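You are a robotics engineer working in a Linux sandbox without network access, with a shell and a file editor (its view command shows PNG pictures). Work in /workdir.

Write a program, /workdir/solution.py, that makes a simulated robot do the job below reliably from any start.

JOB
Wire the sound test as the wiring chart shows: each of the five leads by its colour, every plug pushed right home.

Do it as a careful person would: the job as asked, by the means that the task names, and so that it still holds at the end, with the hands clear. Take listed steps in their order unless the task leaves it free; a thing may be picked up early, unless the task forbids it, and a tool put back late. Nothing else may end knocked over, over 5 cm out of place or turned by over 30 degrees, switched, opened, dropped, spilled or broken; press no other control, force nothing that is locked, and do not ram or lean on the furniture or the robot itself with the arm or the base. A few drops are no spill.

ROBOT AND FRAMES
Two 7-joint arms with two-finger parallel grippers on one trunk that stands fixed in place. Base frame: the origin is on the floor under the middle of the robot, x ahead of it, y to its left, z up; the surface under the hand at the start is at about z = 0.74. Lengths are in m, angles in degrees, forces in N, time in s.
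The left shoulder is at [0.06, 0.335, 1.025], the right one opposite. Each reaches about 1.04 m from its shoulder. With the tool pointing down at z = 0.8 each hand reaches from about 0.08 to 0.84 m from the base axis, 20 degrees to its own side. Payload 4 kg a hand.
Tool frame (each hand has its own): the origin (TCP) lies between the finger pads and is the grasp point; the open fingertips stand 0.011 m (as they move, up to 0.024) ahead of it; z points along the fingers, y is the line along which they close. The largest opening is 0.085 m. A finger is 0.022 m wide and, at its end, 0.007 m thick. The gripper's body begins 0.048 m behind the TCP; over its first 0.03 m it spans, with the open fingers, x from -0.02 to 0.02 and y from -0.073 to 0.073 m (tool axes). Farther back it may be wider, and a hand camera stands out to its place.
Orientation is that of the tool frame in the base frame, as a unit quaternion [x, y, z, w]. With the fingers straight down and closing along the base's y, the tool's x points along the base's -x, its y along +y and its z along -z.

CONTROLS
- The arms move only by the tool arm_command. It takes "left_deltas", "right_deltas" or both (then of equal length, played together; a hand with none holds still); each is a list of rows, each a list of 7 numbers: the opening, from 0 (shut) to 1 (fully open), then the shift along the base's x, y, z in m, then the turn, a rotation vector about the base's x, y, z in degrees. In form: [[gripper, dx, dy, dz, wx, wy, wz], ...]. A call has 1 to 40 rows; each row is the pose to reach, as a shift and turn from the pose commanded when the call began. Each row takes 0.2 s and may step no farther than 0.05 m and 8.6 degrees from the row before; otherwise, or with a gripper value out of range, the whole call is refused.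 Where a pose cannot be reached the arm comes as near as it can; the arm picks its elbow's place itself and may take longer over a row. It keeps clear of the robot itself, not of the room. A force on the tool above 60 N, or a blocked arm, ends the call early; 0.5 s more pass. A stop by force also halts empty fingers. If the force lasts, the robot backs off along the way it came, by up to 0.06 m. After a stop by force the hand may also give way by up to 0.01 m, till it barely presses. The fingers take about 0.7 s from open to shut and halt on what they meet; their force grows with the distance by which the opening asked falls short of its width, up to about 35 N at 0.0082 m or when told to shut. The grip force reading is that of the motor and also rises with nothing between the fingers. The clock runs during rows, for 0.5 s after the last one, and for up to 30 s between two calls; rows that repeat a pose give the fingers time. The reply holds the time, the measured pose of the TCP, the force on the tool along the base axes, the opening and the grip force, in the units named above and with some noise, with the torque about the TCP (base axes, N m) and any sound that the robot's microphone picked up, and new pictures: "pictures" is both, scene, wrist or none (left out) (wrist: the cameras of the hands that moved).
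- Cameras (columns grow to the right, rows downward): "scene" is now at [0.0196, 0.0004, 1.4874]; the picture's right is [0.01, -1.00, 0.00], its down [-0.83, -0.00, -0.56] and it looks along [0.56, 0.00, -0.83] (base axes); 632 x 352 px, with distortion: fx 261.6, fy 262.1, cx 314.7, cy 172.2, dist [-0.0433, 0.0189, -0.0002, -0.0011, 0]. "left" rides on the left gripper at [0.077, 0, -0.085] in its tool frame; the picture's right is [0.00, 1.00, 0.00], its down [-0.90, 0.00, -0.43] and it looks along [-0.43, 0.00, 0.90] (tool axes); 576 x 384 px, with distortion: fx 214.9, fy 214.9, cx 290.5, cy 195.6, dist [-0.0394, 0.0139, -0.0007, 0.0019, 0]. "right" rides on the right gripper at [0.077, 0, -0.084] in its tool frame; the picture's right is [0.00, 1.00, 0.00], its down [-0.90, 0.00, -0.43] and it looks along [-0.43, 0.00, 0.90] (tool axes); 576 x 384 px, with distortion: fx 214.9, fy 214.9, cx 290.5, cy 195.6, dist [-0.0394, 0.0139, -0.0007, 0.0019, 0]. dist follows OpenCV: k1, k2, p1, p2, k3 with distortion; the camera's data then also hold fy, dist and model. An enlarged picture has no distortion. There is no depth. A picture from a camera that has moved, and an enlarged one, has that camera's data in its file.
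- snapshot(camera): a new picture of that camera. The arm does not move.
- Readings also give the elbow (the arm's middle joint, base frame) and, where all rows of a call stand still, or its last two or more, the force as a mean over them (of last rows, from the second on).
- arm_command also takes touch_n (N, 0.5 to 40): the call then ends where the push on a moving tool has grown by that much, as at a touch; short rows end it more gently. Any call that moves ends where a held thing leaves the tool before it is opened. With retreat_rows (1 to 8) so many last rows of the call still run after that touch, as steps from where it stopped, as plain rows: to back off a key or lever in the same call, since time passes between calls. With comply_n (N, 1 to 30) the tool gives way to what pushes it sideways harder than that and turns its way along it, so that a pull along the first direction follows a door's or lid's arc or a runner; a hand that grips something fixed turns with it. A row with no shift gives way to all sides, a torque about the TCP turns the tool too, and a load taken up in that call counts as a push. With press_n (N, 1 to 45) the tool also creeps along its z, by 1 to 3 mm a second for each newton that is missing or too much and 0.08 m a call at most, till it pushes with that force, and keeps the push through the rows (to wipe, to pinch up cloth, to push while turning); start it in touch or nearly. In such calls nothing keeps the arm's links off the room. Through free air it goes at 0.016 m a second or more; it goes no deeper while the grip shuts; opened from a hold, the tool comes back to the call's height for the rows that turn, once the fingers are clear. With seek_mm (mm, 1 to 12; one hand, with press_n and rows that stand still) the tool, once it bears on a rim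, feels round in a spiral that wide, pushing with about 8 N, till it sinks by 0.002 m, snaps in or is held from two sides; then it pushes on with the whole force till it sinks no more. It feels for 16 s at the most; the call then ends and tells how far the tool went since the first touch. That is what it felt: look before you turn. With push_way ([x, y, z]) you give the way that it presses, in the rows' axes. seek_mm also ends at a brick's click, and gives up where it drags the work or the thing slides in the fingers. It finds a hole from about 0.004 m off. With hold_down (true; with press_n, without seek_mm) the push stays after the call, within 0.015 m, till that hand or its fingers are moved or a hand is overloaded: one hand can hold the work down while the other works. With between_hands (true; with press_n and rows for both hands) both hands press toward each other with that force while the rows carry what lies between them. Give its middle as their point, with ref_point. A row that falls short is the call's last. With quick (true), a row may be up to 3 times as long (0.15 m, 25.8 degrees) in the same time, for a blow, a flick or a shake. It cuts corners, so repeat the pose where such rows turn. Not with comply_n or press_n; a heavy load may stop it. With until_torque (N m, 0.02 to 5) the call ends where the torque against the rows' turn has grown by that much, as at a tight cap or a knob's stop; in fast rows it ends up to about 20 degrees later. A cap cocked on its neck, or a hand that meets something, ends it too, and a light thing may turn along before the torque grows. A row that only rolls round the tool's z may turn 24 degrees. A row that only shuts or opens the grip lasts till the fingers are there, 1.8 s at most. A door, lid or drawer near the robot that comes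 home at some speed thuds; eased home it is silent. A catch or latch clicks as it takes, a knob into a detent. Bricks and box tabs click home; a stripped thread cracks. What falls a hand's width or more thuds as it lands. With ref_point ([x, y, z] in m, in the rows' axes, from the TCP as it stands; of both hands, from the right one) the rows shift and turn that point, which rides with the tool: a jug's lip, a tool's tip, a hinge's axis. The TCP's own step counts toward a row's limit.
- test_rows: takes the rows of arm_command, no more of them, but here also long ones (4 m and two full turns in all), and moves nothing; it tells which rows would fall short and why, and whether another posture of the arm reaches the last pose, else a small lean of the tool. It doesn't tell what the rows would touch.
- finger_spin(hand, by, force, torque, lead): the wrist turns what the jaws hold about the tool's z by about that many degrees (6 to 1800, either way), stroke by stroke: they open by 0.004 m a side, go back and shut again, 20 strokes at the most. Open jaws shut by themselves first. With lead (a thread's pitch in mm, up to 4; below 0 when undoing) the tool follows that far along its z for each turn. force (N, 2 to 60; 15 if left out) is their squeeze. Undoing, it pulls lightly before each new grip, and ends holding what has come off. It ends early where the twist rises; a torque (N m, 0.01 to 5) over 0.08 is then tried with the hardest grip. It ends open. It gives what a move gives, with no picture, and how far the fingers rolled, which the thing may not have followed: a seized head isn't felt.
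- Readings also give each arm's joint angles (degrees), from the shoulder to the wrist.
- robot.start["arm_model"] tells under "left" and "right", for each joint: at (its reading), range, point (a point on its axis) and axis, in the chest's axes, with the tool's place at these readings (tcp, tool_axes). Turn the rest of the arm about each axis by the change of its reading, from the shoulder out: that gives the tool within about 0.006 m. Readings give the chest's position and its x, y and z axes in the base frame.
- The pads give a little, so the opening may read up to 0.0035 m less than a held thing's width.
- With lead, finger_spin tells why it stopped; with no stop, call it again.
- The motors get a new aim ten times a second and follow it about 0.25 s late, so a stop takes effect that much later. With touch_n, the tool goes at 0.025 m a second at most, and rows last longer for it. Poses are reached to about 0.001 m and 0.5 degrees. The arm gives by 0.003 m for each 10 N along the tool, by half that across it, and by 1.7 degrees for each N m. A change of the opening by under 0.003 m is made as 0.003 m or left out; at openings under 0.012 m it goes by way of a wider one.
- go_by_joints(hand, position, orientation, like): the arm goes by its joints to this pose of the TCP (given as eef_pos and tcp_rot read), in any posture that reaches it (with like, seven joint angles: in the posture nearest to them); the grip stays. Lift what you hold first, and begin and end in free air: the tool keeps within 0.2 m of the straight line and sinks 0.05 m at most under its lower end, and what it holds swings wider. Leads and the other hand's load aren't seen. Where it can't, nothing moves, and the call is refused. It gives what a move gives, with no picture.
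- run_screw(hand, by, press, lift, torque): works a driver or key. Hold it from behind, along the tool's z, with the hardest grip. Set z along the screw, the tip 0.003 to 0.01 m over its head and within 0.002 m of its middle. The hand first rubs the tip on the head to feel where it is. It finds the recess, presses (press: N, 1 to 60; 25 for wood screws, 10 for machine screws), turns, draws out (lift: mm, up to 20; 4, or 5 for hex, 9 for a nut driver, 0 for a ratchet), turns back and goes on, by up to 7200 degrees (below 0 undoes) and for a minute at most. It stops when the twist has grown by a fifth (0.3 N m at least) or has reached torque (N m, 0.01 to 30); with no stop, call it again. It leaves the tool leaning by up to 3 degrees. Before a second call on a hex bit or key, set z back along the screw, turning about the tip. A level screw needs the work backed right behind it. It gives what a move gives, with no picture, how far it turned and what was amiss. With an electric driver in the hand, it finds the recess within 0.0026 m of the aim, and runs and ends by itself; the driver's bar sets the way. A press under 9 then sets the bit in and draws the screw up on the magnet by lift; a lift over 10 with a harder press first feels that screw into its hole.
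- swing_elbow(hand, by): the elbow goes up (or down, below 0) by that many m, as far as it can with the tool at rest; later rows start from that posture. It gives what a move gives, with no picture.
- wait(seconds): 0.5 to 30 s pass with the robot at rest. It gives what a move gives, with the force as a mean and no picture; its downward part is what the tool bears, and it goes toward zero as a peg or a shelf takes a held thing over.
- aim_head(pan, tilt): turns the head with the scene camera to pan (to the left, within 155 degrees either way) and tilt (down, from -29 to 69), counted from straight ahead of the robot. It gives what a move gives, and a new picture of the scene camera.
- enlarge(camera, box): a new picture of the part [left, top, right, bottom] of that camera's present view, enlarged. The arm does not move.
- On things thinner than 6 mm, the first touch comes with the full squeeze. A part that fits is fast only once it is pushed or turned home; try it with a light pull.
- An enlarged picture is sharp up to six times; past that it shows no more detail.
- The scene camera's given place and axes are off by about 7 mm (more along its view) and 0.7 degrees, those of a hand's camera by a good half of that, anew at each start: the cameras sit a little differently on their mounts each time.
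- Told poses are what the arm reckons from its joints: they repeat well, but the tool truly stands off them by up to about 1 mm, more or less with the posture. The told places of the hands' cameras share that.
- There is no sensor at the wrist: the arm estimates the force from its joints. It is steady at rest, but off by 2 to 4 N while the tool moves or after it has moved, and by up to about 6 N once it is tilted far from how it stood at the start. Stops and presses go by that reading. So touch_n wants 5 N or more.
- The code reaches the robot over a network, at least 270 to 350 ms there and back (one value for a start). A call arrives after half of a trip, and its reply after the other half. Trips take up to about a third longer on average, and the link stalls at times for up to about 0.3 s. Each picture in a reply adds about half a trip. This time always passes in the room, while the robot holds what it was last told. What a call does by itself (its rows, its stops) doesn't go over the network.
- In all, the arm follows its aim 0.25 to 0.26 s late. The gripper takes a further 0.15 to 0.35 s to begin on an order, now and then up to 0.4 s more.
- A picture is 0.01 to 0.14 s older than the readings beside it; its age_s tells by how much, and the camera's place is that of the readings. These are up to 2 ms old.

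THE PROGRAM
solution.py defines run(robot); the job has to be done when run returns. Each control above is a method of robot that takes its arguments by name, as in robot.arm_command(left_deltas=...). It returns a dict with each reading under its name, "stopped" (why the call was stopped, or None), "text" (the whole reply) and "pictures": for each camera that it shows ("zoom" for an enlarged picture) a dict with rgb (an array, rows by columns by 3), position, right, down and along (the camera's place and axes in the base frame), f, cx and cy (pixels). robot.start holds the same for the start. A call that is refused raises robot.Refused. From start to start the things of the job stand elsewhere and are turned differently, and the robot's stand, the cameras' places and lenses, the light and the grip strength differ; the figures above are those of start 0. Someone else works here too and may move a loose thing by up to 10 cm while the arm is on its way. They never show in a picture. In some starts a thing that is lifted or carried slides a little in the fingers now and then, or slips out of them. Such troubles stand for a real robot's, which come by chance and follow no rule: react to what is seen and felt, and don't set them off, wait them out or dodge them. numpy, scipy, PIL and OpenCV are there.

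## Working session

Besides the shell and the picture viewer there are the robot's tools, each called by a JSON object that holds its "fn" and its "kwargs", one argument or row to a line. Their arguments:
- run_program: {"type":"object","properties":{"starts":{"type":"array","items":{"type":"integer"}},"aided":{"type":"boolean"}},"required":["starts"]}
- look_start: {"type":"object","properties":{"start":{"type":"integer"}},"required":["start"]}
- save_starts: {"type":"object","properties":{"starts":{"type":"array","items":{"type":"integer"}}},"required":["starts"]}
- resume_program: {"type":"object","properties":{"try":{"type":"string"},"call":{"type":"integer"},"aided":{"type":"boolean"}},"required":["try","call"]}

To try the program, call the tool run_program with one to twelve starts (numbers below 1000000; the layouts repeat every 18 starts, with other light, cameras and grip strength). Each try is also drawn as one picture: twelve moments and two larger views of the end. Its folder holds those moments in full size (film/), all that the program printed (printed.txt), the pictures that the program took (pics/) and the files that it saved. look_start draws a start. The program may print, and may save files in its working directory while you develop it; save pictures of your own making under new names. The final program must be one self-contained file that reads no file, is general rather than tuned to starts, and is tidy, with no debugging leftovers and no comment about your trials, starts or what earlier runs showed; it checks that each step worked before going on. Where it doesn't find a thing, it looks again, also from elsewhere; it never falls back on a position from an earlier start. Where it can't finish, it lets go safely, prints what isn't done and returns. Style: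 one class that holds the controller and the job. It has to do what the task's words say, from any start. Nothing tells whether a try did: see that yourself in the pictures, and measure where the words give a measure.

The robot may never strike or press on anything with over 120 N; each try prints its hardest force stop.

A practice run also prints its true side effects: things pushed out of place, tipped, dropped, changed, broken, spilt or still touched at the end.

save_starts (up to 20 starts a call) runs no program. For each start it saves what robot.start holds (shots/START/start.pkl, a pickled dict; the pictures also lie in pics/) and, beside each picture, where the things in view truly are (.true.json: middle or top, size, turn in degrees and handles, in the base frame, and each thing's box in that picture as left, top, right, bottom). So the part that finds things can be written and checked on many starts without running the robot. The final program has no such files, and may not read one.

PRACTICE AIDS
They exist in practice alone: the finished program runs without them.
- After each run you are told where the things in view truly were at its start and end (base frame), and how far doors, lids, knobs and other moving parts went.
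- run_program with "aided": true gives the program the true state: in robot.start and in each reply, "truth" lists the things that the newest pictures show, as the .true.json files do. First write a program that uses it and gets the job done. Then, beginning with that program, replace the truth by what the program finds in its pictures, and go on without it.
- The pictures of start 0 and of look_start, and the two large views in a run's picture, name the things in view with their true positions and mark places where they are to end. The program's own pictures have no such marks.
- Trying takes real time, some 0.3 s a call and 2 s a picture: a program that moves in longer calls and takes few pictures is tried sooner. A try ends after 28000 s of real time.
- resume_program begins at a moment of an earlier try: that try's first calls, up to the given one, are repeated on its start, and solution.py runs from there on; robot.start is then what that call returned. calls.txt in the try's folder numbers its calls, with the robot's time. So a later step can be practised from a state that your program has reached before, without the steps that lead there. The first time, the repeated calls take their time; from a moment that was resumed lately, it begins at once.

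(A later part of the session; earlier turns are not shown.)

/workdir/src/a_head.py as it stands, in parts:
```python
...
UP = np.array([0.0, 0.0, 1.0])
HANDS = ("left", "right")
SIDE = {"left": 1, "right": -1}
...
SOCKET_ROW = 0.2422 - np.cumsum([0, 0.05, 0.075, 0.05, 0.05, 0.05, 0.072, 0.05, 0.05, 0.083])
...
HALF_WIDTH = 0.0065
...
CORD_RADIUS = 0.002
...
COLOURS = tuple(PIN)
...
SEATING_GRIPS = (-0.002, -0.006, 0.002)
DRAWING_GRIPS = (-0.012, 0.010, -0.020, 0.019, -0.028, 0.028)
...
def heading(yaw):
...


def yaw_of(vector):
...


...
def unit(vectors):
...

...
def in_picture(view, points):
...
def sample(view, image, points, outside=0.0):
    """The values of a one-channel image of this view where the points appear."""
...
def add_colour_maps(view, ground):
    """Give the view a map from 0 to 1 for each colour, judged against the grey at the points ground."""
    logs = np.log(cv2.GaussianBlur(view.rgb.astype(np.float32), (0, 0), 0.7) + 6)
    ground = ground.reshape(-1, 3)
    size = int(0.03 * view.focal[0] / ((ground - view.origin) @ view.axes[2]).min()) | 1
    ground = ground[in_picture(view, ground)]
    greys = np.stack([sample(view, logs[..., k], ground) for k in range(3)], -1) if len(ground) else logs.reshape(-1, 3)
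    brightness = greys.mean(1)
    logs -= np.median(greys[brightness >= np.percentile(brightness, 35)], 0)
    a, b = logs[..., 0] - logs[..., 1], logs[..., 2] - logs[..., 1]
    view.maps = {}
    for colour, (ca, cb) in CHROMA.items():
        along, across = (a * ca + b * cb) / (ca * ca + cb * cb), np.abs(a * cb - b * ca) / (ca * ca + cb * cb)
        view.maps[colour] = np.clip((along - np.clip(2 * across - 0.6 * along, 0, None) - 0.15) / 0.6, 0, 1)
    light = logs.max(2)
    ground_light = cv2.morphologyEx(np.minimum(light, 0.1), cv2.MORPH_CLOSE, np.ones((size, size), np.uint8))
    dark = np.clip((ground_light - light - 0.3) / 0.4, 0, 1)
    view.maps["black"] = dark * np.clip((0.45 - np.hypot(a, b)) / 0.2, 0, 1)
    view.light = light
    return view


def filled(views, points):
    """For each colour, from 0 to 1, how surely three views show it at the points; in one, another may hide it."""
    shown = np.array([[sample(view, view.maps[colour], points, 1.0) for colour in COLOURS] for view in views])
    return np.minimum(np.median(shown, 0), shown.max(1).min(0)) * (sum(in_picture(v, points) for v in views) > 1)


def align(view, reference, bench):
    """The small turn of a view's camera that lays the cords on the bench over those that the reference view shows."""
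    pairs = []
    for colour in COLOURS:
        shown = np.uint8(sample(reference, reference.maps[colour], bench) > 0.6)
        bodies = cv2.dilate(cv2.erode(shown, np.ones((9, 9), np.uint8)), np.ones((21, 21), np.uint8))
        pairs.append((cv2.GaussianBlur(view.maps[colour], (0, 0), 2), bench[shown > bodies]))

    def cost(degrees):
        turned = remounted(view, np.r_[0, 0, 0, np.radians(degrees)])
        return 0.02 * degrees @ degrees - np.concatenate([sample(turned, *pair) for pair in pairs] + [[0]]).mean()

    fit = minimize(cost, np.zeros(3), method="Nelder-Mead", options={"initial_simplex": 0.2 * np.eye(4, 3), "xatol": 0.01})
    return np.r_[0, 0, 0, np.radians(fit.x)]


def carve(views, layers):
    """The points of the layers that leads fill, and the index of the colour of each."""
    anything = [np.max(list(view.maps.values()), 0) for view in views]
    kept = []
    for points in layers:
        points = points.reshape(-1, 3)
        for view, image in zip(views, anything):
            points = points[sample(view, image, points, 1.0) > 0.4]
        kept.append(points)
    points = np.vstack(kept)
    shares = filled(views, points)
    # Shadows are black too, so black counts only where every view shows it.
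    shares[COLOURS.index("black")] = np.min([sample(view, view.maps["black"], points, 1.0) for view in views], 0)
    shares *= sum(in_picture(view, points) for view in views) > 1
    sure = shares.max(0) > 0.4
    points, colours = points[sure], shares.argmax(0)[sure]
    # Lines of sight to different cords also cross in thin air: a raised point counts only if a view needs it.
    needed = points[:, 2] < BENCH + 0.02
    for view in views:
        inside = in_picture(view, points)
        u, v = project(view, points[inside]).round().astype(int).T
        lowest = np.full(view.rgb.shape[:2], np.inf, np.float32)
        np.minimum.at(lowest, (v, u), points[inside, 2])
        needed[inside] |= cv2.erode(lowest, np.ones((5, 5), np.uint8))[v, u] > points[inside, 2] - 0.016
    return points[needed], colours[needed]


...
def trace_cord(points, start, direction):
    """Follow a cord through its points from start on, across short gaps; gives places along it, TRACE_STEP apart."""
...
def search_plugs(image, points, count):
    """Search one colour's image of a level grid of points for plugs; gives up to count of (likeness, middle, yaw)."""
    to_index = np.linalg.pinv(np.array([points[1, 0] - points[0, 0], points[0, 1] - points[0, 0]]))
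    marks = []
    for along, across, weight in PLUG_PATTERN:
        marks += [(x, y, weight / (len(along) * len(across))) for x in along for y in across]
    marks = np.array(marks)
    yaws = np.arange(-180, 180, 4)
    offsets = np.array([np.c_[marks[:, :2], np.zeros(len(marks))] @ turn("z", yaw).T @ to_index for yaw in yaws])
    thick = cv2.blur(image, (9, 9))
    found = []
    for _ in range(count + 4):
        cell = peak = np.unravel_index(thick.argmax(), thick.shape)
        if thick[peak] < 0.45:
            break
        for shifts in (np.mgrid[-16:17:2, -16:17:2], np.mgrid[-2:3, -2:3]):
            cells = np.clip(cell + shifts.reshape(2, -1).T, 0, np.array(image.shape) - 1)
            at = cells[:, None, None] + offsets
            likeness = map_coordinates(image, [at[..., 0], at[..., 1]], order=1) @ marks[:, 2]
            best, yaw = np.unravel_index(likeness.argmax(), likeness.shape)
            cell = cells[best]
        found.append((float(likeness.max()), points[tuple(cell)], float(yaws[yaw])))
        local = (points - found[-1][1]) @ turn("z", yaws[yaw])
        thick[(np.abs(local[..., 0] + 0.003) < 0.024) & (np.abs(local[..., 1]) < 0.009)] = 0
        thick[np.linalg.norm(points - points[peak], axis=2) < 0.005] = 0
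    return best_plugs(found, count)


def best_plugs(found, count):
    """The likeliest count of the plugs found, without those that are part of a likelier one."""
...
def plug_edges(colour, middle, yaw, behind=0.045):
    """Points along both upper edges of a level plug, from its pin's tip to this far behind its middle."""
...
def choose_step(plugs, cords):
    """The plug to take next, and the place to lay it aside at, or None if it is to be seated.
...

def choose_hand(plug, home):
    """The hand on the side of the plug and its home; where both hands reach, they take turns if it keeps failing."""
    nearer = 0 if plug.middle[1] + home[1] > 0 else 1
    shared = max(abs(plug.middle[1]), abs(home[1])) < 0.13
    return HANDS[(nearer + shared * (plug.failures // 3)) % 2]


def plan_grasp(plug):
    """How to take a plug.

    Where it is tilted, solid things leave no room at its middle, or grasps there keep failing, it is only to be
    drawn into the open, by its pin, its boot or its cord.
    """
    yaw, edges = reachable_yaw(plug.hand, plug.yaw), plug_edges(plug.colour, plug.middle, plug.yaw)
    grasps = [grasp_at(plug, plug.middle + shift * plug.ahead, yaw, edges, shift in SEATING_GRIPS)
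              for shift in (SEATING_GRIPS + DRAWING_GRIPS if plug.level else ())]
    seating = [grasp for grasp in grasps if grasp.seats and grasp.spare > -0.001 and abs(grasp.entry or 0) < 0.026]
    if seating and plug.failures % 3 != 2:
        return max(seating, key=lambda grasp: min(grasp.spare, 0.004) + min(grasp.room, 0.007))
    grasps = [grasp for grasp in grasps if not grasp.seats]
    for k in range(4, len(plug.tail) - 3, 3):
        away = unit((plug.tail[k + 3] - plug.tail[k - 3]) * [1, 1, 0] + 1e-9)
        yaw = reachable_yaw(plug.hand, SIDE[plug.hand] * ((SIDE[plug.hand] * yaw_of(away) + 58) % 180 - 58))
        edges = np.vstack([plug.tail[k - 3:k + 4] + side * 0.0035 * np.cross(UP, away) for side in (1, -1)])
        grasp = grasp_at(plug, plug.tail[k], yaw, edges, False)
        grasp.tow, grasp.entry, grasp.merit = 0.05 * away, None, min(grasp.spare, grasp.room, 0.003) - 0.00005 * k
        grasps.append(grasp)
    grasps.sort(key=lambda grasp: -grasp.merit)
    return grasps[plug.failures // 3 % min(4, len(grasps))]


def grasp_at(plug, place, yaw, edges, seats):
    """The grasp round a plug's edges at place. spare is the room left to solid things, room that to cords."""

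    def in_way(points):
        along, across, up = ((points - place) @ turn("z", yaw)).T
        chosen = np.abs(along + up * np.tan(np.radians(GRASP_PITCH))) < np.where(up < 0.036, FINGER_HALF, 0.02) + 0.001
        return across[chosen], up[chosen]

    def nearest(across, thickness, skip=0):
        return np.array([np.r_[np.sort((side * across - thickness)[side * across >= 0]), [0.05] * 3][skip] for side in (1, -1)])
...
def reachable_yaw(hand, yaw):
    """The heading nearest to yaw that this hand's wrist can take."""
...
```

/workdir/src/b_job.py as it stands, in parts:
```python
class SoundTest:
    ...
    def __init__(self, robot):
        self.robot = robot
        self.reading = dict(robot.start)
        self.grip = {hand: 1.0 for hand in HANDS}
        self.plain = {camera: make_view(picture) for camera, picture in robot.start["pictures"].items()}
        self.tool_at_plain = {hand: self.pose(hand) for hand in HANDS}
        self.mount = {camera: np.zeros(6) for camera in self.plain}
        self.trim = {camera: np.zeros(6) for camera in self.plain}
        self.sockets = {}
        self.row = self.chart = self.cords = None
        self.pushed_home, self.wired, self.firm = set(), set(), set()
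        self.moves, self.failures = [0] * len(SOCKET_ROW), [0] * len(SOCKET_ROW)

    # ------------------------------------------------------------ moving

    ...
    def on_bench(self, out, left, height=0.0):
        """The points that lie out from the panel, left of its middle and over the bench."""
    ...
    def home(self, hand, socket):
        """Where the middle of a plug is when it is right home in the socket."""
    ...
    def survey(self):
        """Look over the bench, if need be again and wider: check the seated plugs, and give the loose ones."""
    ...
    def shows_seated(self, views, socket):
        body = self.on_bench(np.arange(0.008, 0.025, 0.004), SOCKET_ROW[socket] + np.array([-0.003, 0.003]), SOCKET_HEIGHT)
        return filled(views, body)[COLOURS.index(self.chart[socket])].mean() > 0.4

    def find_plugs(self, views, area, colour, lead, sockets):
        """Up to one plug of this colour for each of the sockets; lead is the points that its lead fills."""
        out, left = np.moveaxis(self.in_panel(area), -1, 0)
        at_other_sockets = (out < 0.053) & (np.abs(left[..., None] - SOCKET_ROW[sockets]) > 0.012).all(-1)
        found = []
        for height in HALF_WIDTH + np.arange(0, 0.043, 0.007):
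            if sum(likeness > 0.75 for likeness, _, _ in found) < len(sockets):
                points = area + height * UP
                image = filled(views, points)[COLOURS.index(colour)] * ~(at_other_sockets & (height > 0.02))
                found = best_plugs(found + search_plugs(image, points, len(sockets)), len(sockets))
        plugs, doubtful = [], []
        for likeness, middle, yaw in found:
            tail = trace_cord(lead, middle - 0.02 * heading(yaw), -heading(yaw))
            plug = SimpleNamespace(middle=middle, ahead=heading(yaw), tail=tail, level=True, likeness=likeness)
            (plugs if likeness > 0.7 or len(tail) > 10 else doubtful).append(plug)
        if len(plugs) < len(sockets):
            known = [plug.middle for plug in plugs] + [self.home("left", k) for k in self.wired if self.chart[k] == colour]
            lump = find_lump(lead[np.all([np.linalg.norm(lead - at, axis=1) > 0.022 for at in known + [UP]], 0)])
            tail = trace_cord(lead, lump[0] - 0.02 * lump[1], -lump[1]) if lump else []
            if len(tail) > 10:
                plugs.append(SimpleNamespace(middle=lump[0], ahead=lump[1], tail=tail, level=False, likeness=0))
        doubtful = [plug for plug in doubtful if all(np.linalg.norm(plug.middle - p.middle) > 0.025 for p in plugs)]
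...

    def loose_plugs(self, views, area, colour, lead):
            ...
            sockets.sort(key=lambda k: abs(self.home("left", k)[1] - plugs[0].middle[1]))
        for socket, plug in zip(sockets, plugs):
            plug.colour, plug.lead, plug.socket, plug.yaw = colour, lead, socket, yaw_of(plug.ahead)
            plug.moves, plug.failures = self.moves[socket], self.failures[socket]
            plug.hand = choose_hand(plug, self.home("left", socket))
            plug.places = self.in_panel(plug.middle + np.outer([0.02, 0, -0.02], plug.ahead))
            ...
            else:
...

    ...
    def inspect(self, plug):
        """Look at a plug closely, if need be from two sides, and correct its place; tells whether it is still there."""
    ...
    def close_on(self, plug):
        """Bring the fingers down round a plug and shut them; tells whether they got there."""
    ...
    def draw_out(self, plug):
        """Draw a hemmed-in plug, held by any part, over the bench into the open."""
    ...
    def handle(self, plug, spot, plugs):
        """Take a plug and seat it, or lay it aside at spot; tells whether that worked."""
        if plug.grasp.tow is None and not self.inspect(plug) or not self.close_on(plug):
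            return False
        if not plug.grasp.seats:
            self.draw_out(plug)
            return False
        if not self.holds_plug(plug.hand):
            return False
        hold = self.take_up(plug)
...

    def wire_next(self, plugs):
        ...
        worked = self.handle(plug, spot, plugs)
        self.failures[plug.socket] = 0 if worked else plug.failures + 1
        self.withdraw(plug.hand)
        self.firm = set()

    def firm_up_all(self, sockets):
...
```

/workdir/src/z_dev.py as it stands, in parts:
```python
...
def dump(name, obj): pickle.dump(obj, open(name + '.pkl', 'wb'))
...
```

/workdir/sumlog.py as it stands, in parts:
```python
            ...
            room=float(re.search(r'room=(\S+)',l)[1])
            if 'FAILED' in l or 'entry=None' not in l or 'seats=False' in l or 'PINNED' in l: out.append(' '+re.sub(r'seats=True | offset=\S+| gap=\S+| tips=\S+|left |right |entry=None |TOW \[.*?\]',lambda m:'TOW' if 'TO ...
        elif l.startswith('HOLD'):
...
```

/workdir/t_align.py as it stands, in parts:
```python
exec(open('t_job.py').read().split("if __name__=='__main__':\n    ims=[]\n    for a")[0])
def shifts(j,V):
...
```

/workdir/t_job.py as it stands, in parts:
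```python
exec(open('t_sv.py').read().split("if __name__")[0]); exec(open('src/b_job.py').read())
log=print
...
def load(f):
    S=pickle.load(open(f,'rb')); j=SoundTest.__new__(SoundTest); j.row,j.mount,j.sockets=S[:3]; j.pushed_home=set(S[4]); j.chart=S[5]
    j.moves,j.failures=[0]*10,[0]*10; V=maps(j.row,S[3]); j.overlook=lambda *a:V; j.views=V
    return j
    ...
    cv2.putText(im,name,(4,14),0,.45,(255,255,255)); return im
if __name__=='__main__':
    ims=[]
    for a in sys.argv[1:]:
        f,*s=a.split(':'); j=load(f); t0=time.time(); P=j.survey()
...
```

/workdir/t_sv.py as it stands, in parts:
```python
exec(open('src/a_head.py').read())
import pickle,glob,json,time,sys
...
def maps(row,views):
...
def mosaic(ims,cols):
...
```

```bash
cd /workdir && for f in runs/0{12,13,14,15,18,19,22}_*/log.txt; do grep -B1 "^DRAW" $f | grep -v "^--" | paste - - | sed -E 's/PICK (left|right) ok //; s/seats=False//; s/offset=[^ ]* gap=[^ ]*//' | sed "s|^|${f:5:11} |"; done | cut -c1-170; grep -h -B1 "PICK.*TOW" runs/0{13,14,15,18,19,22}_*/log.txt | grep -o "gap [0-9.]*" | sort | uniq -c
```

```text
012_start1/ shift=28 yaw=-35   entry=0.0 spare=3.5 room=-7.3 tips=1.5 	DRAW [28. 28.  0.] gap 0.0033
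014_start23 shift=28 yaw=-75   entry=None tips=1.5 spare=16.4 room=41.0 	DRAW [-28. -28.   0.] gap 0.0032
014_start23 shift=-12 yaw=50   entry=None tips=1.5 spare=41.0 room=-3.0 	DRAW [-40.  -0.   0.] gap 0.0136
014_start24 shift=-12 yaw=-1   entry=None tips=1.5 spare=41.0 room=41.0 	DRAW [-40.  -0.   0.] gap 0.0136
014_start24 shift=10 yaw=-12   entry=None tips=1.5 spare=22.8 room=34.7 	DRAW [-28. -28.   0.] gap 0.0136
014_start25 shift=-12 yaw=14   entry=None tips=1.5 spare=23.1 room=22.6 	DRAW [-35. -20.   0.] gap 0.0137
014_start25 shift=-12 yaw=5   entry=None tips=1.5 spare=11.1 room=27.7 	DRAW [-40.  -0.   0.] gap 0.0137
014_start25 shift=10 yaw=11   entry=None tips=1.5 spare=27.6 room=29.1 	DRAW [-35. -20.   0.] gap 0.0137
014_start25 shift=10 yaw=11   entry=None tips=1.5 spare=16.1 room=31.4 	DRAW [-20.  35.   0.] gap 0.0137
014_start25 shift=-20 yaw=18   entry=None tips=3.1 spare=14.2 room=21.1 	DRAW [-28.  28.   0.] gap 0.0137
014_start26 shift=-12 yaw=3   entry=None tips=1.5 spare=41.0 room=6.4 	DRAW [-20. -35.   0.] gap 0.0137
014_start27 shift=-20 yaw=42   entry=None tips=1.5 spare=36.9 room=36.9 PINNED	DRAW [-40.  -0.   0.] gap 0.014
014_start28 shift=-12 yaw=-9   entry=None tips=1.5 spare=35.0 room=41.0 	DRAW [-40.  -0.   0.] gap 0.0136
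014_start28 shift=-12 yaw=-6   entry=None tips=1.5 spare=53.4 room=34.6 	DRAW [-40.  -0.   0.] gap 0.0136
014_start28 shift=10 yaw=-42   entry=None tips=1.5 spare=4.3 room=55.9 	DRAW [ 10. -39.   0.] gap 0.0136
014_start28 shift=10 yaw=26   entry=None tips=1.5 spare=41.0 room=41.0 	DRAW [-40.  -0.   0.] gap 0.0136
014_start28 shift=-20 yaw=-6   entry=None tips=1.5 spare=41.0 room=18.2 	DRAW [-39.  10.   0.] gap 0.0136
014_start28 shift=-20 yaw=24   entry=None tips=1.5 spare=30.1 room=41.0 	DRAW [-40.  -0.   0.] gap 0.0136
014_start28 shift=-28 yaw=-4   entry=None tips=1.5 spare=45.8 room=29.3 	DRAW [-40.  -0.   0.] gap 0.0087
014_start30 shift=-12 yaw=11   entry=None tips=1.5 spare=24.5 room=23.8 	DRAW [-39. -10.   0.] gap 0.0136
014_start30 shift=-12 yaw=7   entry=None tips=1.5 spare=20.2 room=25.9 	DRAW [-39.  10.   0.] gap 0.0136
014_start30 shift=10 yaw=3   entry=None tips=1.5 spare=41.0 room=41.0 	DRAW [-40.  -0.   0.] gap 0.0136
014_start31 shift=-12 yaw=-2   entry=None tips=1.5 spare=19.7 room=41.0 	DRAW [-40.  -0.   0.] gap 0.0136
014_start31 shift=-12 yaw=14   entry=None tips=1.5 spare=18.1 room=25.2 	DRAW [-40.  -0.   0.] gap 0.0136
014_start31 shift=10 yaw=-1   entry=None tips=1.5 spare=7.3 room=23.3 	DRAW [-35. -20.   0.] gap 0.0136
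014_start31 shift=10 yaw=-14   entry=None tips=1.5 spare=31.7 room=29.0 	DRAW [-35.  20.   0.] gap 0.0136
014_start31 shift=-20 yaw=-1   entry=None tips=1.5 spare=35.3 room=15.9 	DRAW [-35. -20.   0.] gap 0.0136
014_start31 shift=-20 yaw=-14   entry=None tips=1.5 spare=29.7 room=19.9 	DRAW [-35.  20.   0.] gap 0.0136
014_start31 shift=19 yaw=-1   entry=None tips=1.5 spare=7.5 room=27.6 	DRAW [-35. -20.   0.] gap 0.0136
014_start31 shift=19 yaw=-15   entry=None tips=1.5 spare=41.0 room=29.5 	DRAW [-28.  28.   0.] gap 0.0136
014_start31 shift=-12 yaw=-3   entry=None tips=1.5 spare=34.1 room=18.7 	DRAW [-35. -20.   0.] gap 0.0136
014_start32 shift=-12 yaw=-20   entry=None tips=1.5 spare=21.7 room=41.0 	DRAW [20. 35.  0.] gap 0.0137
014_start32 shift=-12 yaw=14   entry=None tips=1.5 spare=15.7 room=22.2 	DRAW [-40.  -0.   0.] gap 0.0137
014_start33 shift=-12 yaw=1   entry=None tips=1.5 spare=41.0 room=22.5 	DRAW [-20.  35.   0.] gap 0.0137
014_start33 shift=10 yaw=1   entry=None tips=1.5 spare=18.5 room=31.5 	DRAW [-20.  35.   0.] gap 0.0137
014_start33 shift=-20 yaw=0   entry=None tips=1.5 spare=41.0 room=17.1 	DRAW [-20.  35.   0.] gap 0.0137
014_start33 shift=19 yaw=-0   entry=None tips=1.5 spare=18.2 room=33.7 	DRAW [-20.  35.   0.] gap 0.0137
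014_start34 shift=-12 yaw=1   entry=None tips=1.5 spare=57.8 room=9.9 	DRAW [-10.  39.   0.] gap 0.0136
014_start34 shift=-12 yaw=1   entry=None tips=1.5 spare=18.0 room=26.3 	DRAW [-35. -20.   0.] gap 0.0136
014_start34 shift=-12 yaw=-2   entry=None tips=1.5 spare=41.0 room=41.0 	DRAW [-40.  -0.   0.] gap 0.0136
014_start34 shift=10 yaw=13   entry=None tips=1.5 spare=21.3 room=36.5 	DRAW [20. 35.  0.] gap 0.0136
014_start34 shift=10 yaw=-23   entry=None tips=1.5 spare=25.0 room=66.9 	DRAW [-28. -28.   0.] gap 0.0136
014_start34 shift=-20 yaw=19   entry=None tips=1.5 spare=15.2 room=5.7 	DRAW [20. 35.  0.] gap 0.0136
014_start34 shift=-28 yaw=8   entry=None tips=1.5 spare=43.5 room=29.2 	DRAW [20. 35.  0.] gap 0.0136
014_start34 shift=19 yaw=0   entry=None tips=1.5 spare=3.6 room=31.5 	DRAW [28. 28.  0.] gap 0.0136
014_start34 shift=-12 yaw=-0   entry=None tips=1.5 spare=41.0 room=39.5 	DRAW [28. 28.  0.] gap 0.0136
019_start41 shift=28 yaw=-49   entry=None tips=1.5 spare=5.0 room=41.0 	DRAW [ 35. -20.   0.] gap 0.0132
019_start41 shift=-12 yaw=-19   entry=None tips=1.5 spare=54.1 room=77.2 	DRAW [-40.  -0.   0.] gap 0.0136
019_start53 shift=19 yaw=-49   entry=None tips=1.5 spare=13.7 room=36.2 	DRAW [-39. -10.   0.] gap 0.0136
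022_start41 shift=28 yaw=-76   entry=None tips=1.5 spare=14.6 room=41.0 	DRAW [-28. -28.   0.] gap 0.0132
022_start41 shift=-28 yaw=12   entry=-10.0 tips=1.5 spare=3.8 room=-9.4 PINNED	DRAW [-20.  35.   0.] gap 0.0
022_start45 shift=-28 yaw=42   entry=None tips=1.5 spare=39.5 room=39.5 PINNED	DRAW [-40.  -0.   0.] gap 0.0013
022_start45 shift=-20 yaw=42   entry=None tips=1.5 spare=38.7 room=38.7 PINNED	DRAW [-40.  -0.   0.] gap 0.0136
022_start45 shift=-12 yaw=42   entry=None tips=1.5 spare=35.3 room=35.3 	DRAW [-20. -35.   0.] gap 0.0136
022_start52 shift=-12 yaw=1   entry=None tips=1.5 spare=41.0 room=8.0 	DRAW [-39. -10.   0.] gap 0.0137
      1 gap 0.0
      3 gap 0.0024
      1 gap 0.0025
      2 gap 0.0027
      6 gap 0.0028
      2 gap 0.0032
      1 gap 0.0037
      1 gap 0.0041
      1 gap 0.0072
      1 gap 0.0204
      1 gap 0.0207
      1 gap 0.0213
```

```bash
cd /workdir && cp src/a_head.py tmp/a_head_v5.py; cp src/b_job.py tmp/b_job_v5.py; python3 - <<'E'
s=open('src/a_head.py').read()
s=s.replace('''    view.light = light
    return view
''','''    view.light = light
    # Where two leads overlap their colours may blend to grey, so narrow gaps between them are closed.
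    view.leads = cv2.morphologyEx(np.max(list(view.maps.values()), 0), cv2.MORPH_CLOSE, np.ones((5, 5), np.uint8))
    return view
''')
old=s[s.index("def filled("):s.index("def align(")]
new='''def filled(views, points, colour, witnesses=None):
    """From 0 to 1, how surely most witnesses show the colour at the points; in other views, a lead may hide it."""
    shown = np.median([sample(view, view.maps[colour], points, 1.0) for view in witnesses or views], 0)
    possible = np.min([sample(view, view.leads, points, 1.0) for view in views], 0)
    return np.minimum(shown, possible) * (sum(in_picture(view, points) for view in views) > 1)


'''
s=s.replace(old,new)
s=s.replace('''    shares = filled(views, points)
    # Shadows are black too, so black counts only where every view shows it.
    shares[COLOURS.index("black")] = np.min([sample(view, view.maps["black"], points, 1.0) for view in views], 0)
    shares *= sum(in_picture(view, points) for view in views) > 1
''','''    # Shadows are black too, so black counts only where every view shows it.
    shares = np.array([np.min([filled(views, points, colour, [view]) for view in views], 0) if colour == "black"
                       else filled(views, points, colour) for colour in COLOURS])
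''')
open('src/a_head.py','w').write(s)
s=open('src/b_job.py').read()
s=s.replace("filled(views, body)[COLOURS.index(self.chart[socket])].mean()","filled(views, body, self.chart[socket]).mean()")
old=s[s.index("        found = []\n        for height in HALF_WIDTH"):s.index("        plugs, doubtful = [], []")]
new='''        # A plug may lie on the bench or hang over it, and cords may hide it from all but the head.
        searches = [(HALF_WIDTH + 0.007 * k, views) for k in range(7)] + [(HALF_WIDTH, views[:1])]
        found = []
        for height, witnesses in searches:
            if sum(likeness > 0.75 for likeness, _, _ in found) < len(sockets):
                points = area + height * UP
                image = filled(views, points, colour, witnesses) * ~(at_other_sockets & (height > 0.02))
                found = best_plugs(found + search_plugs(image, points, len(sockets)), len(sockets))
'''
s=s.replace(old,new)
open('src/b_job.py','w').write(s)
E
cat > t_reg.py <<'E'
# t_reg.py tag head job files... -> tmp/reg_tag.pkl
import sys,pickle,time
tag,head,job,*files=sys.argv[1:]
src=open('t_job.py').read().split("if __name__=='__main__':\n    ims=[]\n    for a")[0].replace("exec(open('t_sv.py').read().split(\"if __name__\")[0])","exec(open('t_sv.py').read().split(\"if __name__\")[0].replace('src/a_head.py',head))").replace("'src/b_job.py'","job")
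exec(src)
R={}
for f in files:
    j=load(f); j.tried=[]
    OVERLOOKS=OVERLOOKS[:1]
    P=j.survey(); step=choose_step(P,j.cords) if P else None
    R[f]=(len(j.wired),[(p.colour,p.socket,p.middle,p.yaw,p.likeness,p.hand,p.grasp.seats,p.grasp.entry,p.grasp.place) for p in P],step and (step[0].socket,step[1]))
pickle.dump(R,open(f'tmp/reg_{tag}.pkl','wb'))
E
time python3 t_job.py runs/022_start48/survey{3,6,15,16,17,18,19,22,23,24}.pkl
```

```text
022_start48/survey3.pkl 8 2 -> yellow 4 [ 0.1 -0.1] 1.7s
022_start48/survey6.pkl 7 3 -> red 0 [0.1 0.2] 2.2s
022_start48/survey15.pkl 4 6 -> yellow 4 None 1.7s
022_start48/survey16.pkl 3 7 -> blue 5 None 2.3s
022_start48/survey17.pkl 2 7 -> green 7 [ 0.1 -0.2] 7.7s
022_start48/survey18.pkl 2 7 -> blue 5 None 7.7s
022_start48/survey19.pkl 2 8 -> blue 5 None 2.2s
    yellow 8 0.53 [  69. -145.] -8.0 shift -6 yaw=-8.0 seats=True offset=2.0 gap=22.0 entry=7.0 tips=4.8 spare=41.0 room=-8.0 True
022_start48/survey22.pkl 1 8 -> blue 5 None 8.5s
    blue 5 0.70 [103.  30.] 24.000000000000004 shift 2 yaw=24.000000000000004 seats=True offset=2.0 gap=22.0 entry=2.0 tips=4.8 spare=41.0 room=-5.1 False
022_start48/survey23.pkl 2 8 -> blue 5 None 1.9s
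real	0m43.432s
user	0m45.623s
sys	0m1.056s
```

```bash
cd /workdir && cat > t_dbg2.py <<'E'
exec(open('t_job.py').read().split("if __name__=='__main__':\n    ims=[]\n    for a")[0])
ims=[]
for a in sys.argv[1:]:
    f,c,l=a.split(':'); j=load(f); V=j.views; l=float(l)/1000
    pts=j.on_bench(np.arange(0.008,.16,.001),np.arange(l+.05,l-.05,-.001),HALF_WIDTH)
    row=[np.dstack([sample(v,v.rgb[...,k],pts) for k in (2,1,0)]) for v in V]+[np.dstack([255*sample(v,v.leads,pts),255*sample(v,v.leads,pts),255*sample(v,v.maps[c],pts)]) for v in V]+[np.dstack([255*filled(V,pts,c,w)]*3) for w in (V,V[:1])]
    ims+=[cv2.resize(np.uint8(r),None,fx=2,fy=2) for r in row]
    print(f,[[round(x[0],2) for x in search_plugs(filled(V,pts,c,w),pts,1)] for w in (V,V[:1])])
cv2.imwrite('tmp/m.png',mosaic(ims,8))
E
python3 t_dbg2.py runs/022_start48/survey19.pkl:yellow:-145 runs/022_start48/survey22.pkl:yellow:-145 runs/022_start48/survey17.pkl:yellow:-145 runs/022_start48/survey22.pkl:blue:30
```

```text
runs/022_start48/survey19.pkl [[], [0.53]]
runs/022_start48/survey22.pkl [[], []]
runs/022_start48/survey17.pkl [[0.74], [0.75]]
runs/022_start48/survey22.pkl [[0.68], [0.7]]
```

View /workdir/tmp/m.png

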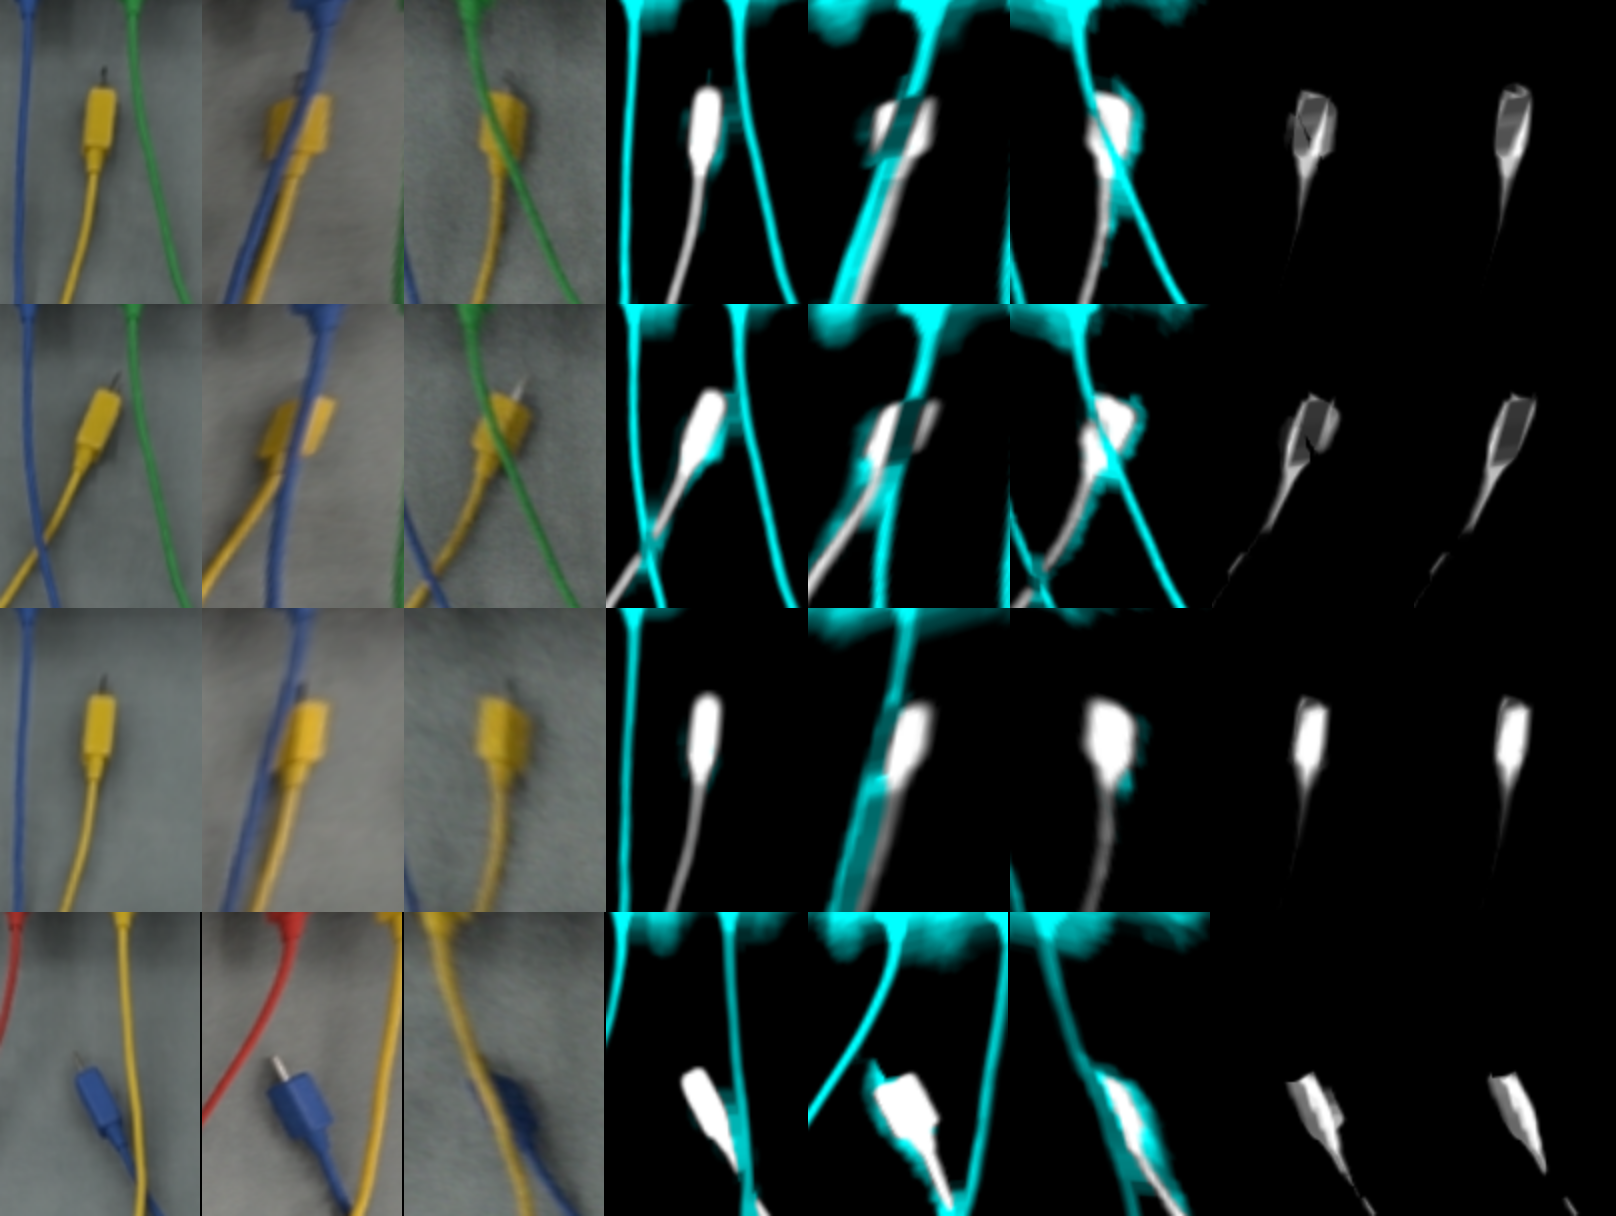

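```bash
cd /workdir && sed -i 's/cv2.MORPH_CLOSE, np.ones((5, 5), np.uint8))/cv2.MORPH_CLOSE, np.ones((9, 9), np.uint8))/' src/a_head.py && grep -n "np.ones((9, 9)" src/a_head.py && python3 t_dbg2.py runs/022_start48/survey19.pkl:yellow:-145 runs/022_start48/survey22.pkl:yellow:-145 runs/022_start48/survey17.pkl:yellow:-145 runs/022_start48/survey22.pkl:blue:30; ls runs/019*/survey*.pkl runs/022*/survey*.pkl | grep -v "019_start38/survey[234][0-9]" > tmp/files.txt; wc -l tmp/files.txt
export OMP_NUM_THREADS=1 OPENBLAS_NUM_THREADS=1
(python3 t_reg.py old tmp/a_head_v5.py tmp/b_job_v5.py $(cat tmp/files.txt) > tmp/old.txt 2>&1 &) ; cp src/a_head.py tmp/a_new.py; cp src/b_job.py tmp/b_new.py; (python3 t_reg.py new tmp/a_new.py tmp/b_new.py $(cat tmp/files.txt) > tmp/new.txt 2>&1 &); sleep 5; cat tmp/old.txt tmp/new.txt
```

```text
180:    view.leads = cv2.morphologyEx(np.max(list(view.maps.values()), 0), cv2.MORPH_CLOSE, np.ones((9, 9), np.uint8))
196:        bodies = cv2.dilate(cv2.erode(shown, np.ones((9, 9), np.uint8)), np.ones((21, 21), np.uint8))
runs/022_start48/survey19.pkl [[0.67], [0.75]]
runs/022_start48/survey22.pkl [[0.56], [0.63]]
runs/022_start48/survey17.pkl [[0.75], [0.75]]
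runs/022_start48/survey22.pkl [[0.69], [0.71]]
374 tmp/files.txt
```

```bash
cd /workdir && python3 - <<'E'
s=open('src/a_head.py').read()
old=s[s.index("def choose_hand("):s.index("def grasp_at(")]
new='''def choose_hand(plug, home):
    """The hand on the side of the plug and its home.

    Where both hands reach, the other one is used if only its wrist turns far enough, and they take turns on failures.
    """
    hands = HANDS if plug.middle[1] + home[1] > 0 else HANDS[::-1]
    if abs(plug.middle[1]) > 0.16 or abs(home[1]) > 0.135:
        return hands[0]
    awkward = abs(reachable_yaw(hands[0], plug.yaw) - plug.yaw) > 12
    return hands[(awkward + plug.failures // 3) % 2]


def plan_grasp(plug):
    """How to take a plug.

    Where it is tilted, solid things leave no room at its middle, or grasps there keep failing, it is only to be
    drawn into the open, by its pin, its boot or its cord, and by a place not yet tried if there is one.
    """
    yaw, edges = reachable_yaw(plug.hand, plug.yaw), plug_edges(plug.colour, plug.middle, plug.yaw)
    grasps = [grasp_at(plug, plug.middle + shift * plug.ahead, yaw, edges, shift in SEATING_GRIPS)
              for shift in (SEATING_GRIPS + DRAWING_GRIPS if plug.level else ())]
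    seating = [grasp for grasp in grasps if grasp.seats and grasp.spare > -0.001 and abs(grasp.entry or 0) < 0.026]
    if seating and plug.failures % 3 != 2:
        return max(seating, key=lambda grasp: min(grasp.spare, 0.004) + min(grasp.room, 0.007))
    grasps = [grasp for grasp in grasps if not grasp.seats]
    # Past a crossing with the lead's other half, the traced cord may be that half.
    crossed = np.cumsum(cKDTree(plug.other_half).query(plug.tail)[0] < 0.008) > 0
    for k in range(4, len(plug.tail) - 3, 3):
        away = unit((plug.tail[k + 3] - plug.tail[k - 3]) * [1, 1, 0] + 1e-9)
        yaw = reachable_yaw(plug.hand, SIDE[plug.hand] * ((SIDE[plug.hand] * yaw_of(away) + 58) % 180 - 58))
        edges = np.vstack([plug.tail[k - 3:k + 4] + side * 0.0035 * np.cross(UP, away) for side in (1, -1)])
        grasp = grasp_at(plug, plug.tail[k], yaw, edges, False)
        grasp.tow = 0.05 * away
        grasp.merit = min(grasp.spare, 0.003) + 0.4 * min(grasp.room - 0.003, 0) - 0.00005 * k - 0.02 * crossed[k + 3]
        grasps.append(grasp)
    return max(grasps, key=lambda grasp: grasp.merit - 0.003 * sum(np.linalg.norm(grasp.place - place) < 0.012
                                                                  for place in plug.tried))


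'''
s=s.replace(old,new)
open('src/a_head.py','w').write(s)
s=open('src/b_job.py').read()
s=s.replace('''        self.moves, self.failures = [0] * len(SOCKET_ROW), [0] * len(SOCKET_ROW)
''','''        self.moves, self.failures = [0] * len(SOCKET_ROW), [0] * len(SOCKET_ROW)
        self.tried = {colour: [] for colour in COLOURS}
''')
s=s.replace('''        for socket, plug in zip(sockets, plugs):
''','''        outward = -heading(self.row[2])
        seated = [trace_cord(lead, self.home("left", k) + 0.02 * outward, outward) for k in pair if k in self.wired]
        for socket, plug in zip(sockets, plugs):
''')
s=s.replace('''            plug.moves, plug.failures = self.moves[socket], self.failures[socket]
''','''            plug.other_half = np.vstack(seated + [p.tail for p in plugs if p is not plug] + [np.zeros((0, 3))])
            plug.moves, plug.failures, plug.tried = self.moves[socket], self.failures[socket], self.tried[colour]
''')
s=s.replace('''        if not plug.grasp.seats:
            self.draw_out(plug)
            return False
''','''        if not plug.grasp.seats:
            if self.reading[plug.hand + "_finger_gap"] > CORD_RADIUS:
                self.draw_out(plug)
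            return False
''')
s=s.replace('''        self.failures[plug.socket] = 0 if worked else plug.failures + 1
''','''        self.failures[plug.socket] = 0 if worked else plug.failures + 1
        if not plug.grasp.seats:
            plug.tried.append(plug.grasp.place)
''')
open('src/b_job.py','w').write(s)
s=open('t_job.py').read()
s=s.replace("j.moves,j.failures=[0]*10,[0]*10;","j.moves,j.failures=[0]*10,[0]*10; j.tried={c:[] for c in COLOURS};")
open('t_job.py','w').write(s)
s=open('t_reg.py').read().replace("; j.tried=[]","")
open('t_reg.py','w').write(s)
E
python3 t_job.py runs/022_start41/survey{11,12,15,16,17,19}.pkl runs/022_start45/survey{12,13,14}.pkl runs/012_start1/survey3.pkl
```

```text
022_start41/survey11.pkl 2 8 -> black 1 None 0.8s
    black 2 0.81 [ 35. 237.] 12.0 shift -111 yaw=36.696196743006425 seats=False offset=1.9 gap=16.6 entry=6.0 tips=4.8 spare=43.8 room=-12.3 TOW [-40. -30.   0.] True
022_start41/survey12.pkl 1 9 -> black 2 None 2.5s
    black 2 0.91 [ 28. 236.] 12.0 shift -47 yaw=20.349335007931387 seats=False offset=-2.1 gap=16.3 entry=27.0 tips=1.5 spare=4.9 room=-12.1 TOW [-47. -17.   0.] True
022_start41/survey15.pkl 1 9 -> black 2 None 2.9s
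    black 2 0.91 [ 32. 236.] 16.0 shift -47 yaw=17.88620372498687 seats=False offset=-2.1 gap=16.4 entry=27.0 tips=1.5 spare=5.3 room=-12.7 TOW [-48. -15.   0.] True
022_start41/survey16.pkl 2 8 -> black 2 None 0.9s
    black 1 0.82 [ 38. 238.] 20.0 shift -28 yaw=20.0 seats=False offset=-0.9 gap=14.9 entry=-9.0 tips=1.5 spare=1.9 room=-7.9 True
022_start41/survey17.pkl 2 8 -> black 2 None 0.9s
    black 1 0.83 [ 24. 238.] 0.0 shift -60 yaw=1.8021305774852294 seats=False offset=-2.0 gap=16.6 entry=None tips=1.5 spare=8.0 room=-3.0 TOW [-50.  -2.   0.] True
022_start41/survey19.pkl 1 9 -> black 1 None 0.8s
    black 1 0.91 [ 28. 228.] 8.0 shift -48 yaw=7.2620124138004485 seats=False offset=-2.1 gap=16.7 entry=None tips=1.5 spare=43.8 room=-1.3 TOW [-50.  -6.   0.] True
022_start45/survey12.pkl 1 9 -> green 7 None 0.8s
    green 7 0.80 [ 173. -116.] 56.0 shift -28 yaw=56.0 seats=False offset=0.0 gap=21.0 entry=None tips=1.5 spare=43.5 room=43.5 True
022_start45/survey13.pkl 1 9 -> green 7 None 0.8s
    green 7 0.77 [ 180. -117.] 56.0 shift -6 yaw=56.0 seats=True offset=0.0 gap=18.0 entry=22.0 tips=4.8 spare=41.0 room=-19.3 True
022_start45/survey14.pkl 1 9 -> green 7 None 0.7s
012_start1/survey3.pkl 1 9 -> yellow 8 None 2.1s
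    yellow 8 0.54 [  18. -171.] -48.00000000000001 shift -123 yaw=-29.010657123430065 seats=False offset=1.0 gap=18.4 entry=None tips=8.4 spare=43.8 room=2.0 TOW [-44.  24.   0.] True
```

```bash
cd /workdir && python3 - <<'E'
s=open('src/b_job.py').read()
old='''        if plug.grasp.tow is None and not self.inspect(plug) or not self.close_on(plug):
            return False
'''
new='''        if plug.grasp.tow is None and not self.inspect(plug):
            plug.tried += [plug.middle + shift * plug.ahead for shift in DRAWING_GRIPS]
            return False
        if not self.close_on(plug):
            return False
'''
assert old in s
open('src/b_job.py','w').write(s.replace(old,new))
E
grep -c "left the tool" runs/0{14,19,22}*/log.txt | grep -v ":0"; grep -h "heard" runs/0{14,19,22}*/log.txt | grep -o "heard: [a-z ,]*" | sort | uniq -c; grep -h "^HOLD" runs/022*/log.txt | awk '{print}' | python3 -c "
import sys,re
for l in sys.stdin:
    m=re.search(r'slid \[(.*?)\] tilt (\S+).*true-est \[(.*?)\] yaw (\S+) tilt (\S+)',l)
    s=[float(x) for x in m[1].split()]; e=[float(x) for x in m[3].split()]
    if max(abs(s[0]),abs(s[2]))>3 or abs(float(m[5])-92)>5 or max(abs(e[0]),abs(e[2]))>3: print(l.strip())
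"; grep -h "^PRESS.*seek" runs/022*/log.txt | cut -c1-24 | sort | uniq -c; python3 sumlog.py runs/022_start{38,43,44,46,47,49,50,51,52} | cut -c1-200
```

```text
runs/014_start23/log.txt:1
runs/022_start41/log.txt:1
      1 heard: pop
    349 heard: snap
HOLD True match 0.91 slid [3.2 0.5 0.7] tilt -2.4 [-0.5  0.6 22.3] true-est [-2.5 -1.1  2.2] yaw 0.0 tilt 85
HOLD True match 0.94 slid [-0.2  0.9 -2.5] tilt 6.0 [-0.6  0.9 23.5] true-est [-0.5 -1.3 -0.5] yaw 0.0 tilt 100
HOLD True match 0.97 slid [ 0.9  1.1 -1.8] tilt 6.4 [-2.2  1.1 21.9] true-est [ 0.4 -1.5 -0.6] yaw 0.0 tilt 99
HOLD True match 0.88 slid [ 2.2  1.  -2.2] tilt 5.4 [-3.4  1.  24.9] true-est [-2.8 -1.5  3.8] yaw 0.0 tilt 92
HOLD True match 0.96 slid [ 0.4  0.8 -2. ] tilt 7.0 [-1.1  0.8 22.4] true-est [ 0.8 -1.6 -0. ] yaw -1.0 tilt 103
HOLD True match 0.94 slid [0.  0.1 0.3] tilt 10.0 [-1.2  1.  22.1] true-est [ 0.4 -0.6  0.1] yaw 0.0 tilt 107
HOLD True match 0.87 slid [ 2.8  0.4 -2.2] tilt 5.7 [-3.6  0.4 24.7] true-est [-3.7 -0.6  2.6] yaw 0.0 tilt 92
HOLD True match 0.92 slid [ 0.4  1.  -2.6] tilt 8.1 [-1.5  0.9 22.3] true-est [ 0.6 -1.1  0.2] yaw 0.0 tilt 101
HOLD True match 0.97 slid [0.4 1.2 1.1] tilt -4.2 [ 1.5  1.2 19.7] true-est [-1.1 -0.8  0.6] yaw 0.0 tilt 86
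      5 PRESS 22 0.0 seek False 
    114 PRESS 22 0.0 seek True w
      1 PRESS 27 0.0 seek True w
== runs/022_start38
1:green9 ok | 2:red3 ok | 3:yellow8 ok | 4:green7 ok | 5:blue6 stage[0.065-0.065] | 6:blue5 ok | 7:yellow4 ok | 8:blue6 ok | 9:red0 stage[0.0650.165] | 10:black2 ok | 11:black1 ok | 12:red0 ok | firm 
== runs/022_start43
1:green9 ok | 2:red3 ok | 3:blue6 stage[0.08-0.07] | 4:blue5 ok | 5:yellow4 ok | 6:blue6 ok | 7:black2 stage[0.0650.195] | 8:red0 ok | 9:black2 ok[3.7, 0.4, 1.2]
10:black1 ok | 11:green7 stage[0.065-0.24] | 12:yellow8 ok | 13:green7 ok | firm 0.2 0.2 0.2 0.2 0.2 0.2 0.2 0.2 0.3 0.2
== runs/022_start44
1:green9 ok | 2:red3 HOLD True match 0.94 slid [-0.2  0.9 -2.5] tilt 6.0 [-0.6  0.9 23.5] true-est [-0.5 -1.3 -0.5] yaw 0.0 tilt 100 ok[4.2, 0.4, 4.8]
3:black2 ok | 4:black1 HOLD True match 0.79 slid [ 0.8  0.9 -0.8] tilt 6.4 [-3.   0.9 22.8] true-est [-2.1 -1.5  1.2] yaw 0.0 tilt 96 ok[4.8, 0.2, 3.7]
5:red0 ok | 6:green7 stage[0.095-0.24] | 7:yellow8 ok | 8:green7 HOLD True match 0.97 slid [ 0.9  1.1 -1.8] tilt 6.4 [-2.2  1.1 21.9] true-est [ 0.4 -1.5 -0.6] yaw 0.0 tilt 99 JAM7.3 rock0F rock3F roc
9:yellow4 stage[0.14-0.14] | 10:blue5 ok | 11:yellow4 ok | 12:blue6 #194 touch PICK FAILED shift=2 yaw=42 offset=1.4 entry=10.0 spare=36.0 room=-17.4 
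13:blue6 PICK ok shift=2 yaw=42 offset=1.4 entry=7.0 spare=36.5 room=-14.6  ok | firm 0.3 0.2 0.0 0.4 0.6 0.3 0.2 0.2 0.1 0.2
== runs/022_start46
1:red3 ok | 2:green9 ok | 3:blue5 ok | 4:yellow4 ok | 5:blue6 ok | 6:black2 stage[0.140.155] | 7:black1 ok | 8:red0 ok | 9:black2 ok | 10:green7 stage[0.08-0.24] | 11:yellow8 ok | 12:green7 ok | firm 
== runs/022_start47
1:red3 ok | 2:green9 ok | 3:yellow8 ok | 4:green7 ok | 5:blue6 stage[0.065-0.07] | 6:blue5 ok | 7:yellow4 ok | 8:blue6 ok | 9:red0 ok | 10:black2 FIT 0.6 [ 0.1  0.4 -0.5] FIT 0.67 [-1.1  0.3  0.7] PIC
11:black1 PICK ok shift=-6 yaw=56 offset=-2.0 entry=-14.0 spare=41.0 room=-15.4  JAM17.7 rock0F rock3T ok | firm 0.1 0.2 0.5 0.2 0.2 0.2 0.0 0.1 0.3 0.2
== runs/022_start49
1:red3 ok | 2:green9 ok | 3:yellow8 ok | 4:green7 ok | 5:blue6 stage[0.11-0.065] | 6:blue5 ok | 7:yellow4 ok | 8:blue6 ok | 9:black2 stage[0.0650.115] | 10:black1 HOLD True match 0.83 slid [ 1.   0.6 
11:red0 ok | 12:black2 HOLD True match 0.87 slid [ 2.8  0.4 -2.2] tilt 5.7 [-3.6  0.4 24.7] true-est [-3.7 -0.6  2.6] yaw 0.0 tilt 92 ok[4.2, 0.1, 0.8]
firm 0.2 0.2 0.1 0.2 0.1 0.2 0.2 0.1 0.2 0.1
== runs/022_start50
1:yellow8 ok | 2:red3 ok | 3:blue6 ok | 4:blue5 ok | 5:yellow4 ok | 6:green7 HOLD True match 0.97 slid [ 1.  -1.2 -1.9] tilt 5.9 [-1.9 -1.2 22.4] true-est [ 0.4  1.3 -0.3] yaw 0.0 tilt 96 ok[3.2, -0.3
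7:green9 ok | 8:black2 stage[0.0950.16] | 9:black1 ok | 10:red0 ok | 11:black2 ok | firm 0.2 0.1 0.1 0.1 0.1 0.2 0.2 0.2 0.2 0.1
== runs/022_start51
1:green9 ok | 2:blue6 ok | 3:blue5 ok | 4:red3 HOLD True match 0.92 slid [ 0.4  1.  -2.6] tilt 8.1 [-1.5  0.9 22.3] true-est [ 0.6 -1.1  0.2] yaw 0.0 tilt 101 ok | 6:yellow4 ok | 7:yellow8 ok | 8:gree
== runs/022_start52
1:yellow8 ok | 2:green7 ok | 3:green9 ok | 4:red3 ok | 5:black2 ok | 6:black1 ok | 7:red0 PICK ok shift=-12 yaw=1 seats=False tips=1.5 spare=41.0 room=8.0  DRAW [-39. -10.   0.] gap 0.0137
8:red0 ok | 9:yellow4 stage[0.125-0.14] | 10:blue6 ok | 11:blue5 ok | 12:yellow4 ok | firm 0.1 0.0 0.2 0.2 0.3 0.2 0.2 0.1 0.2 0.3
```

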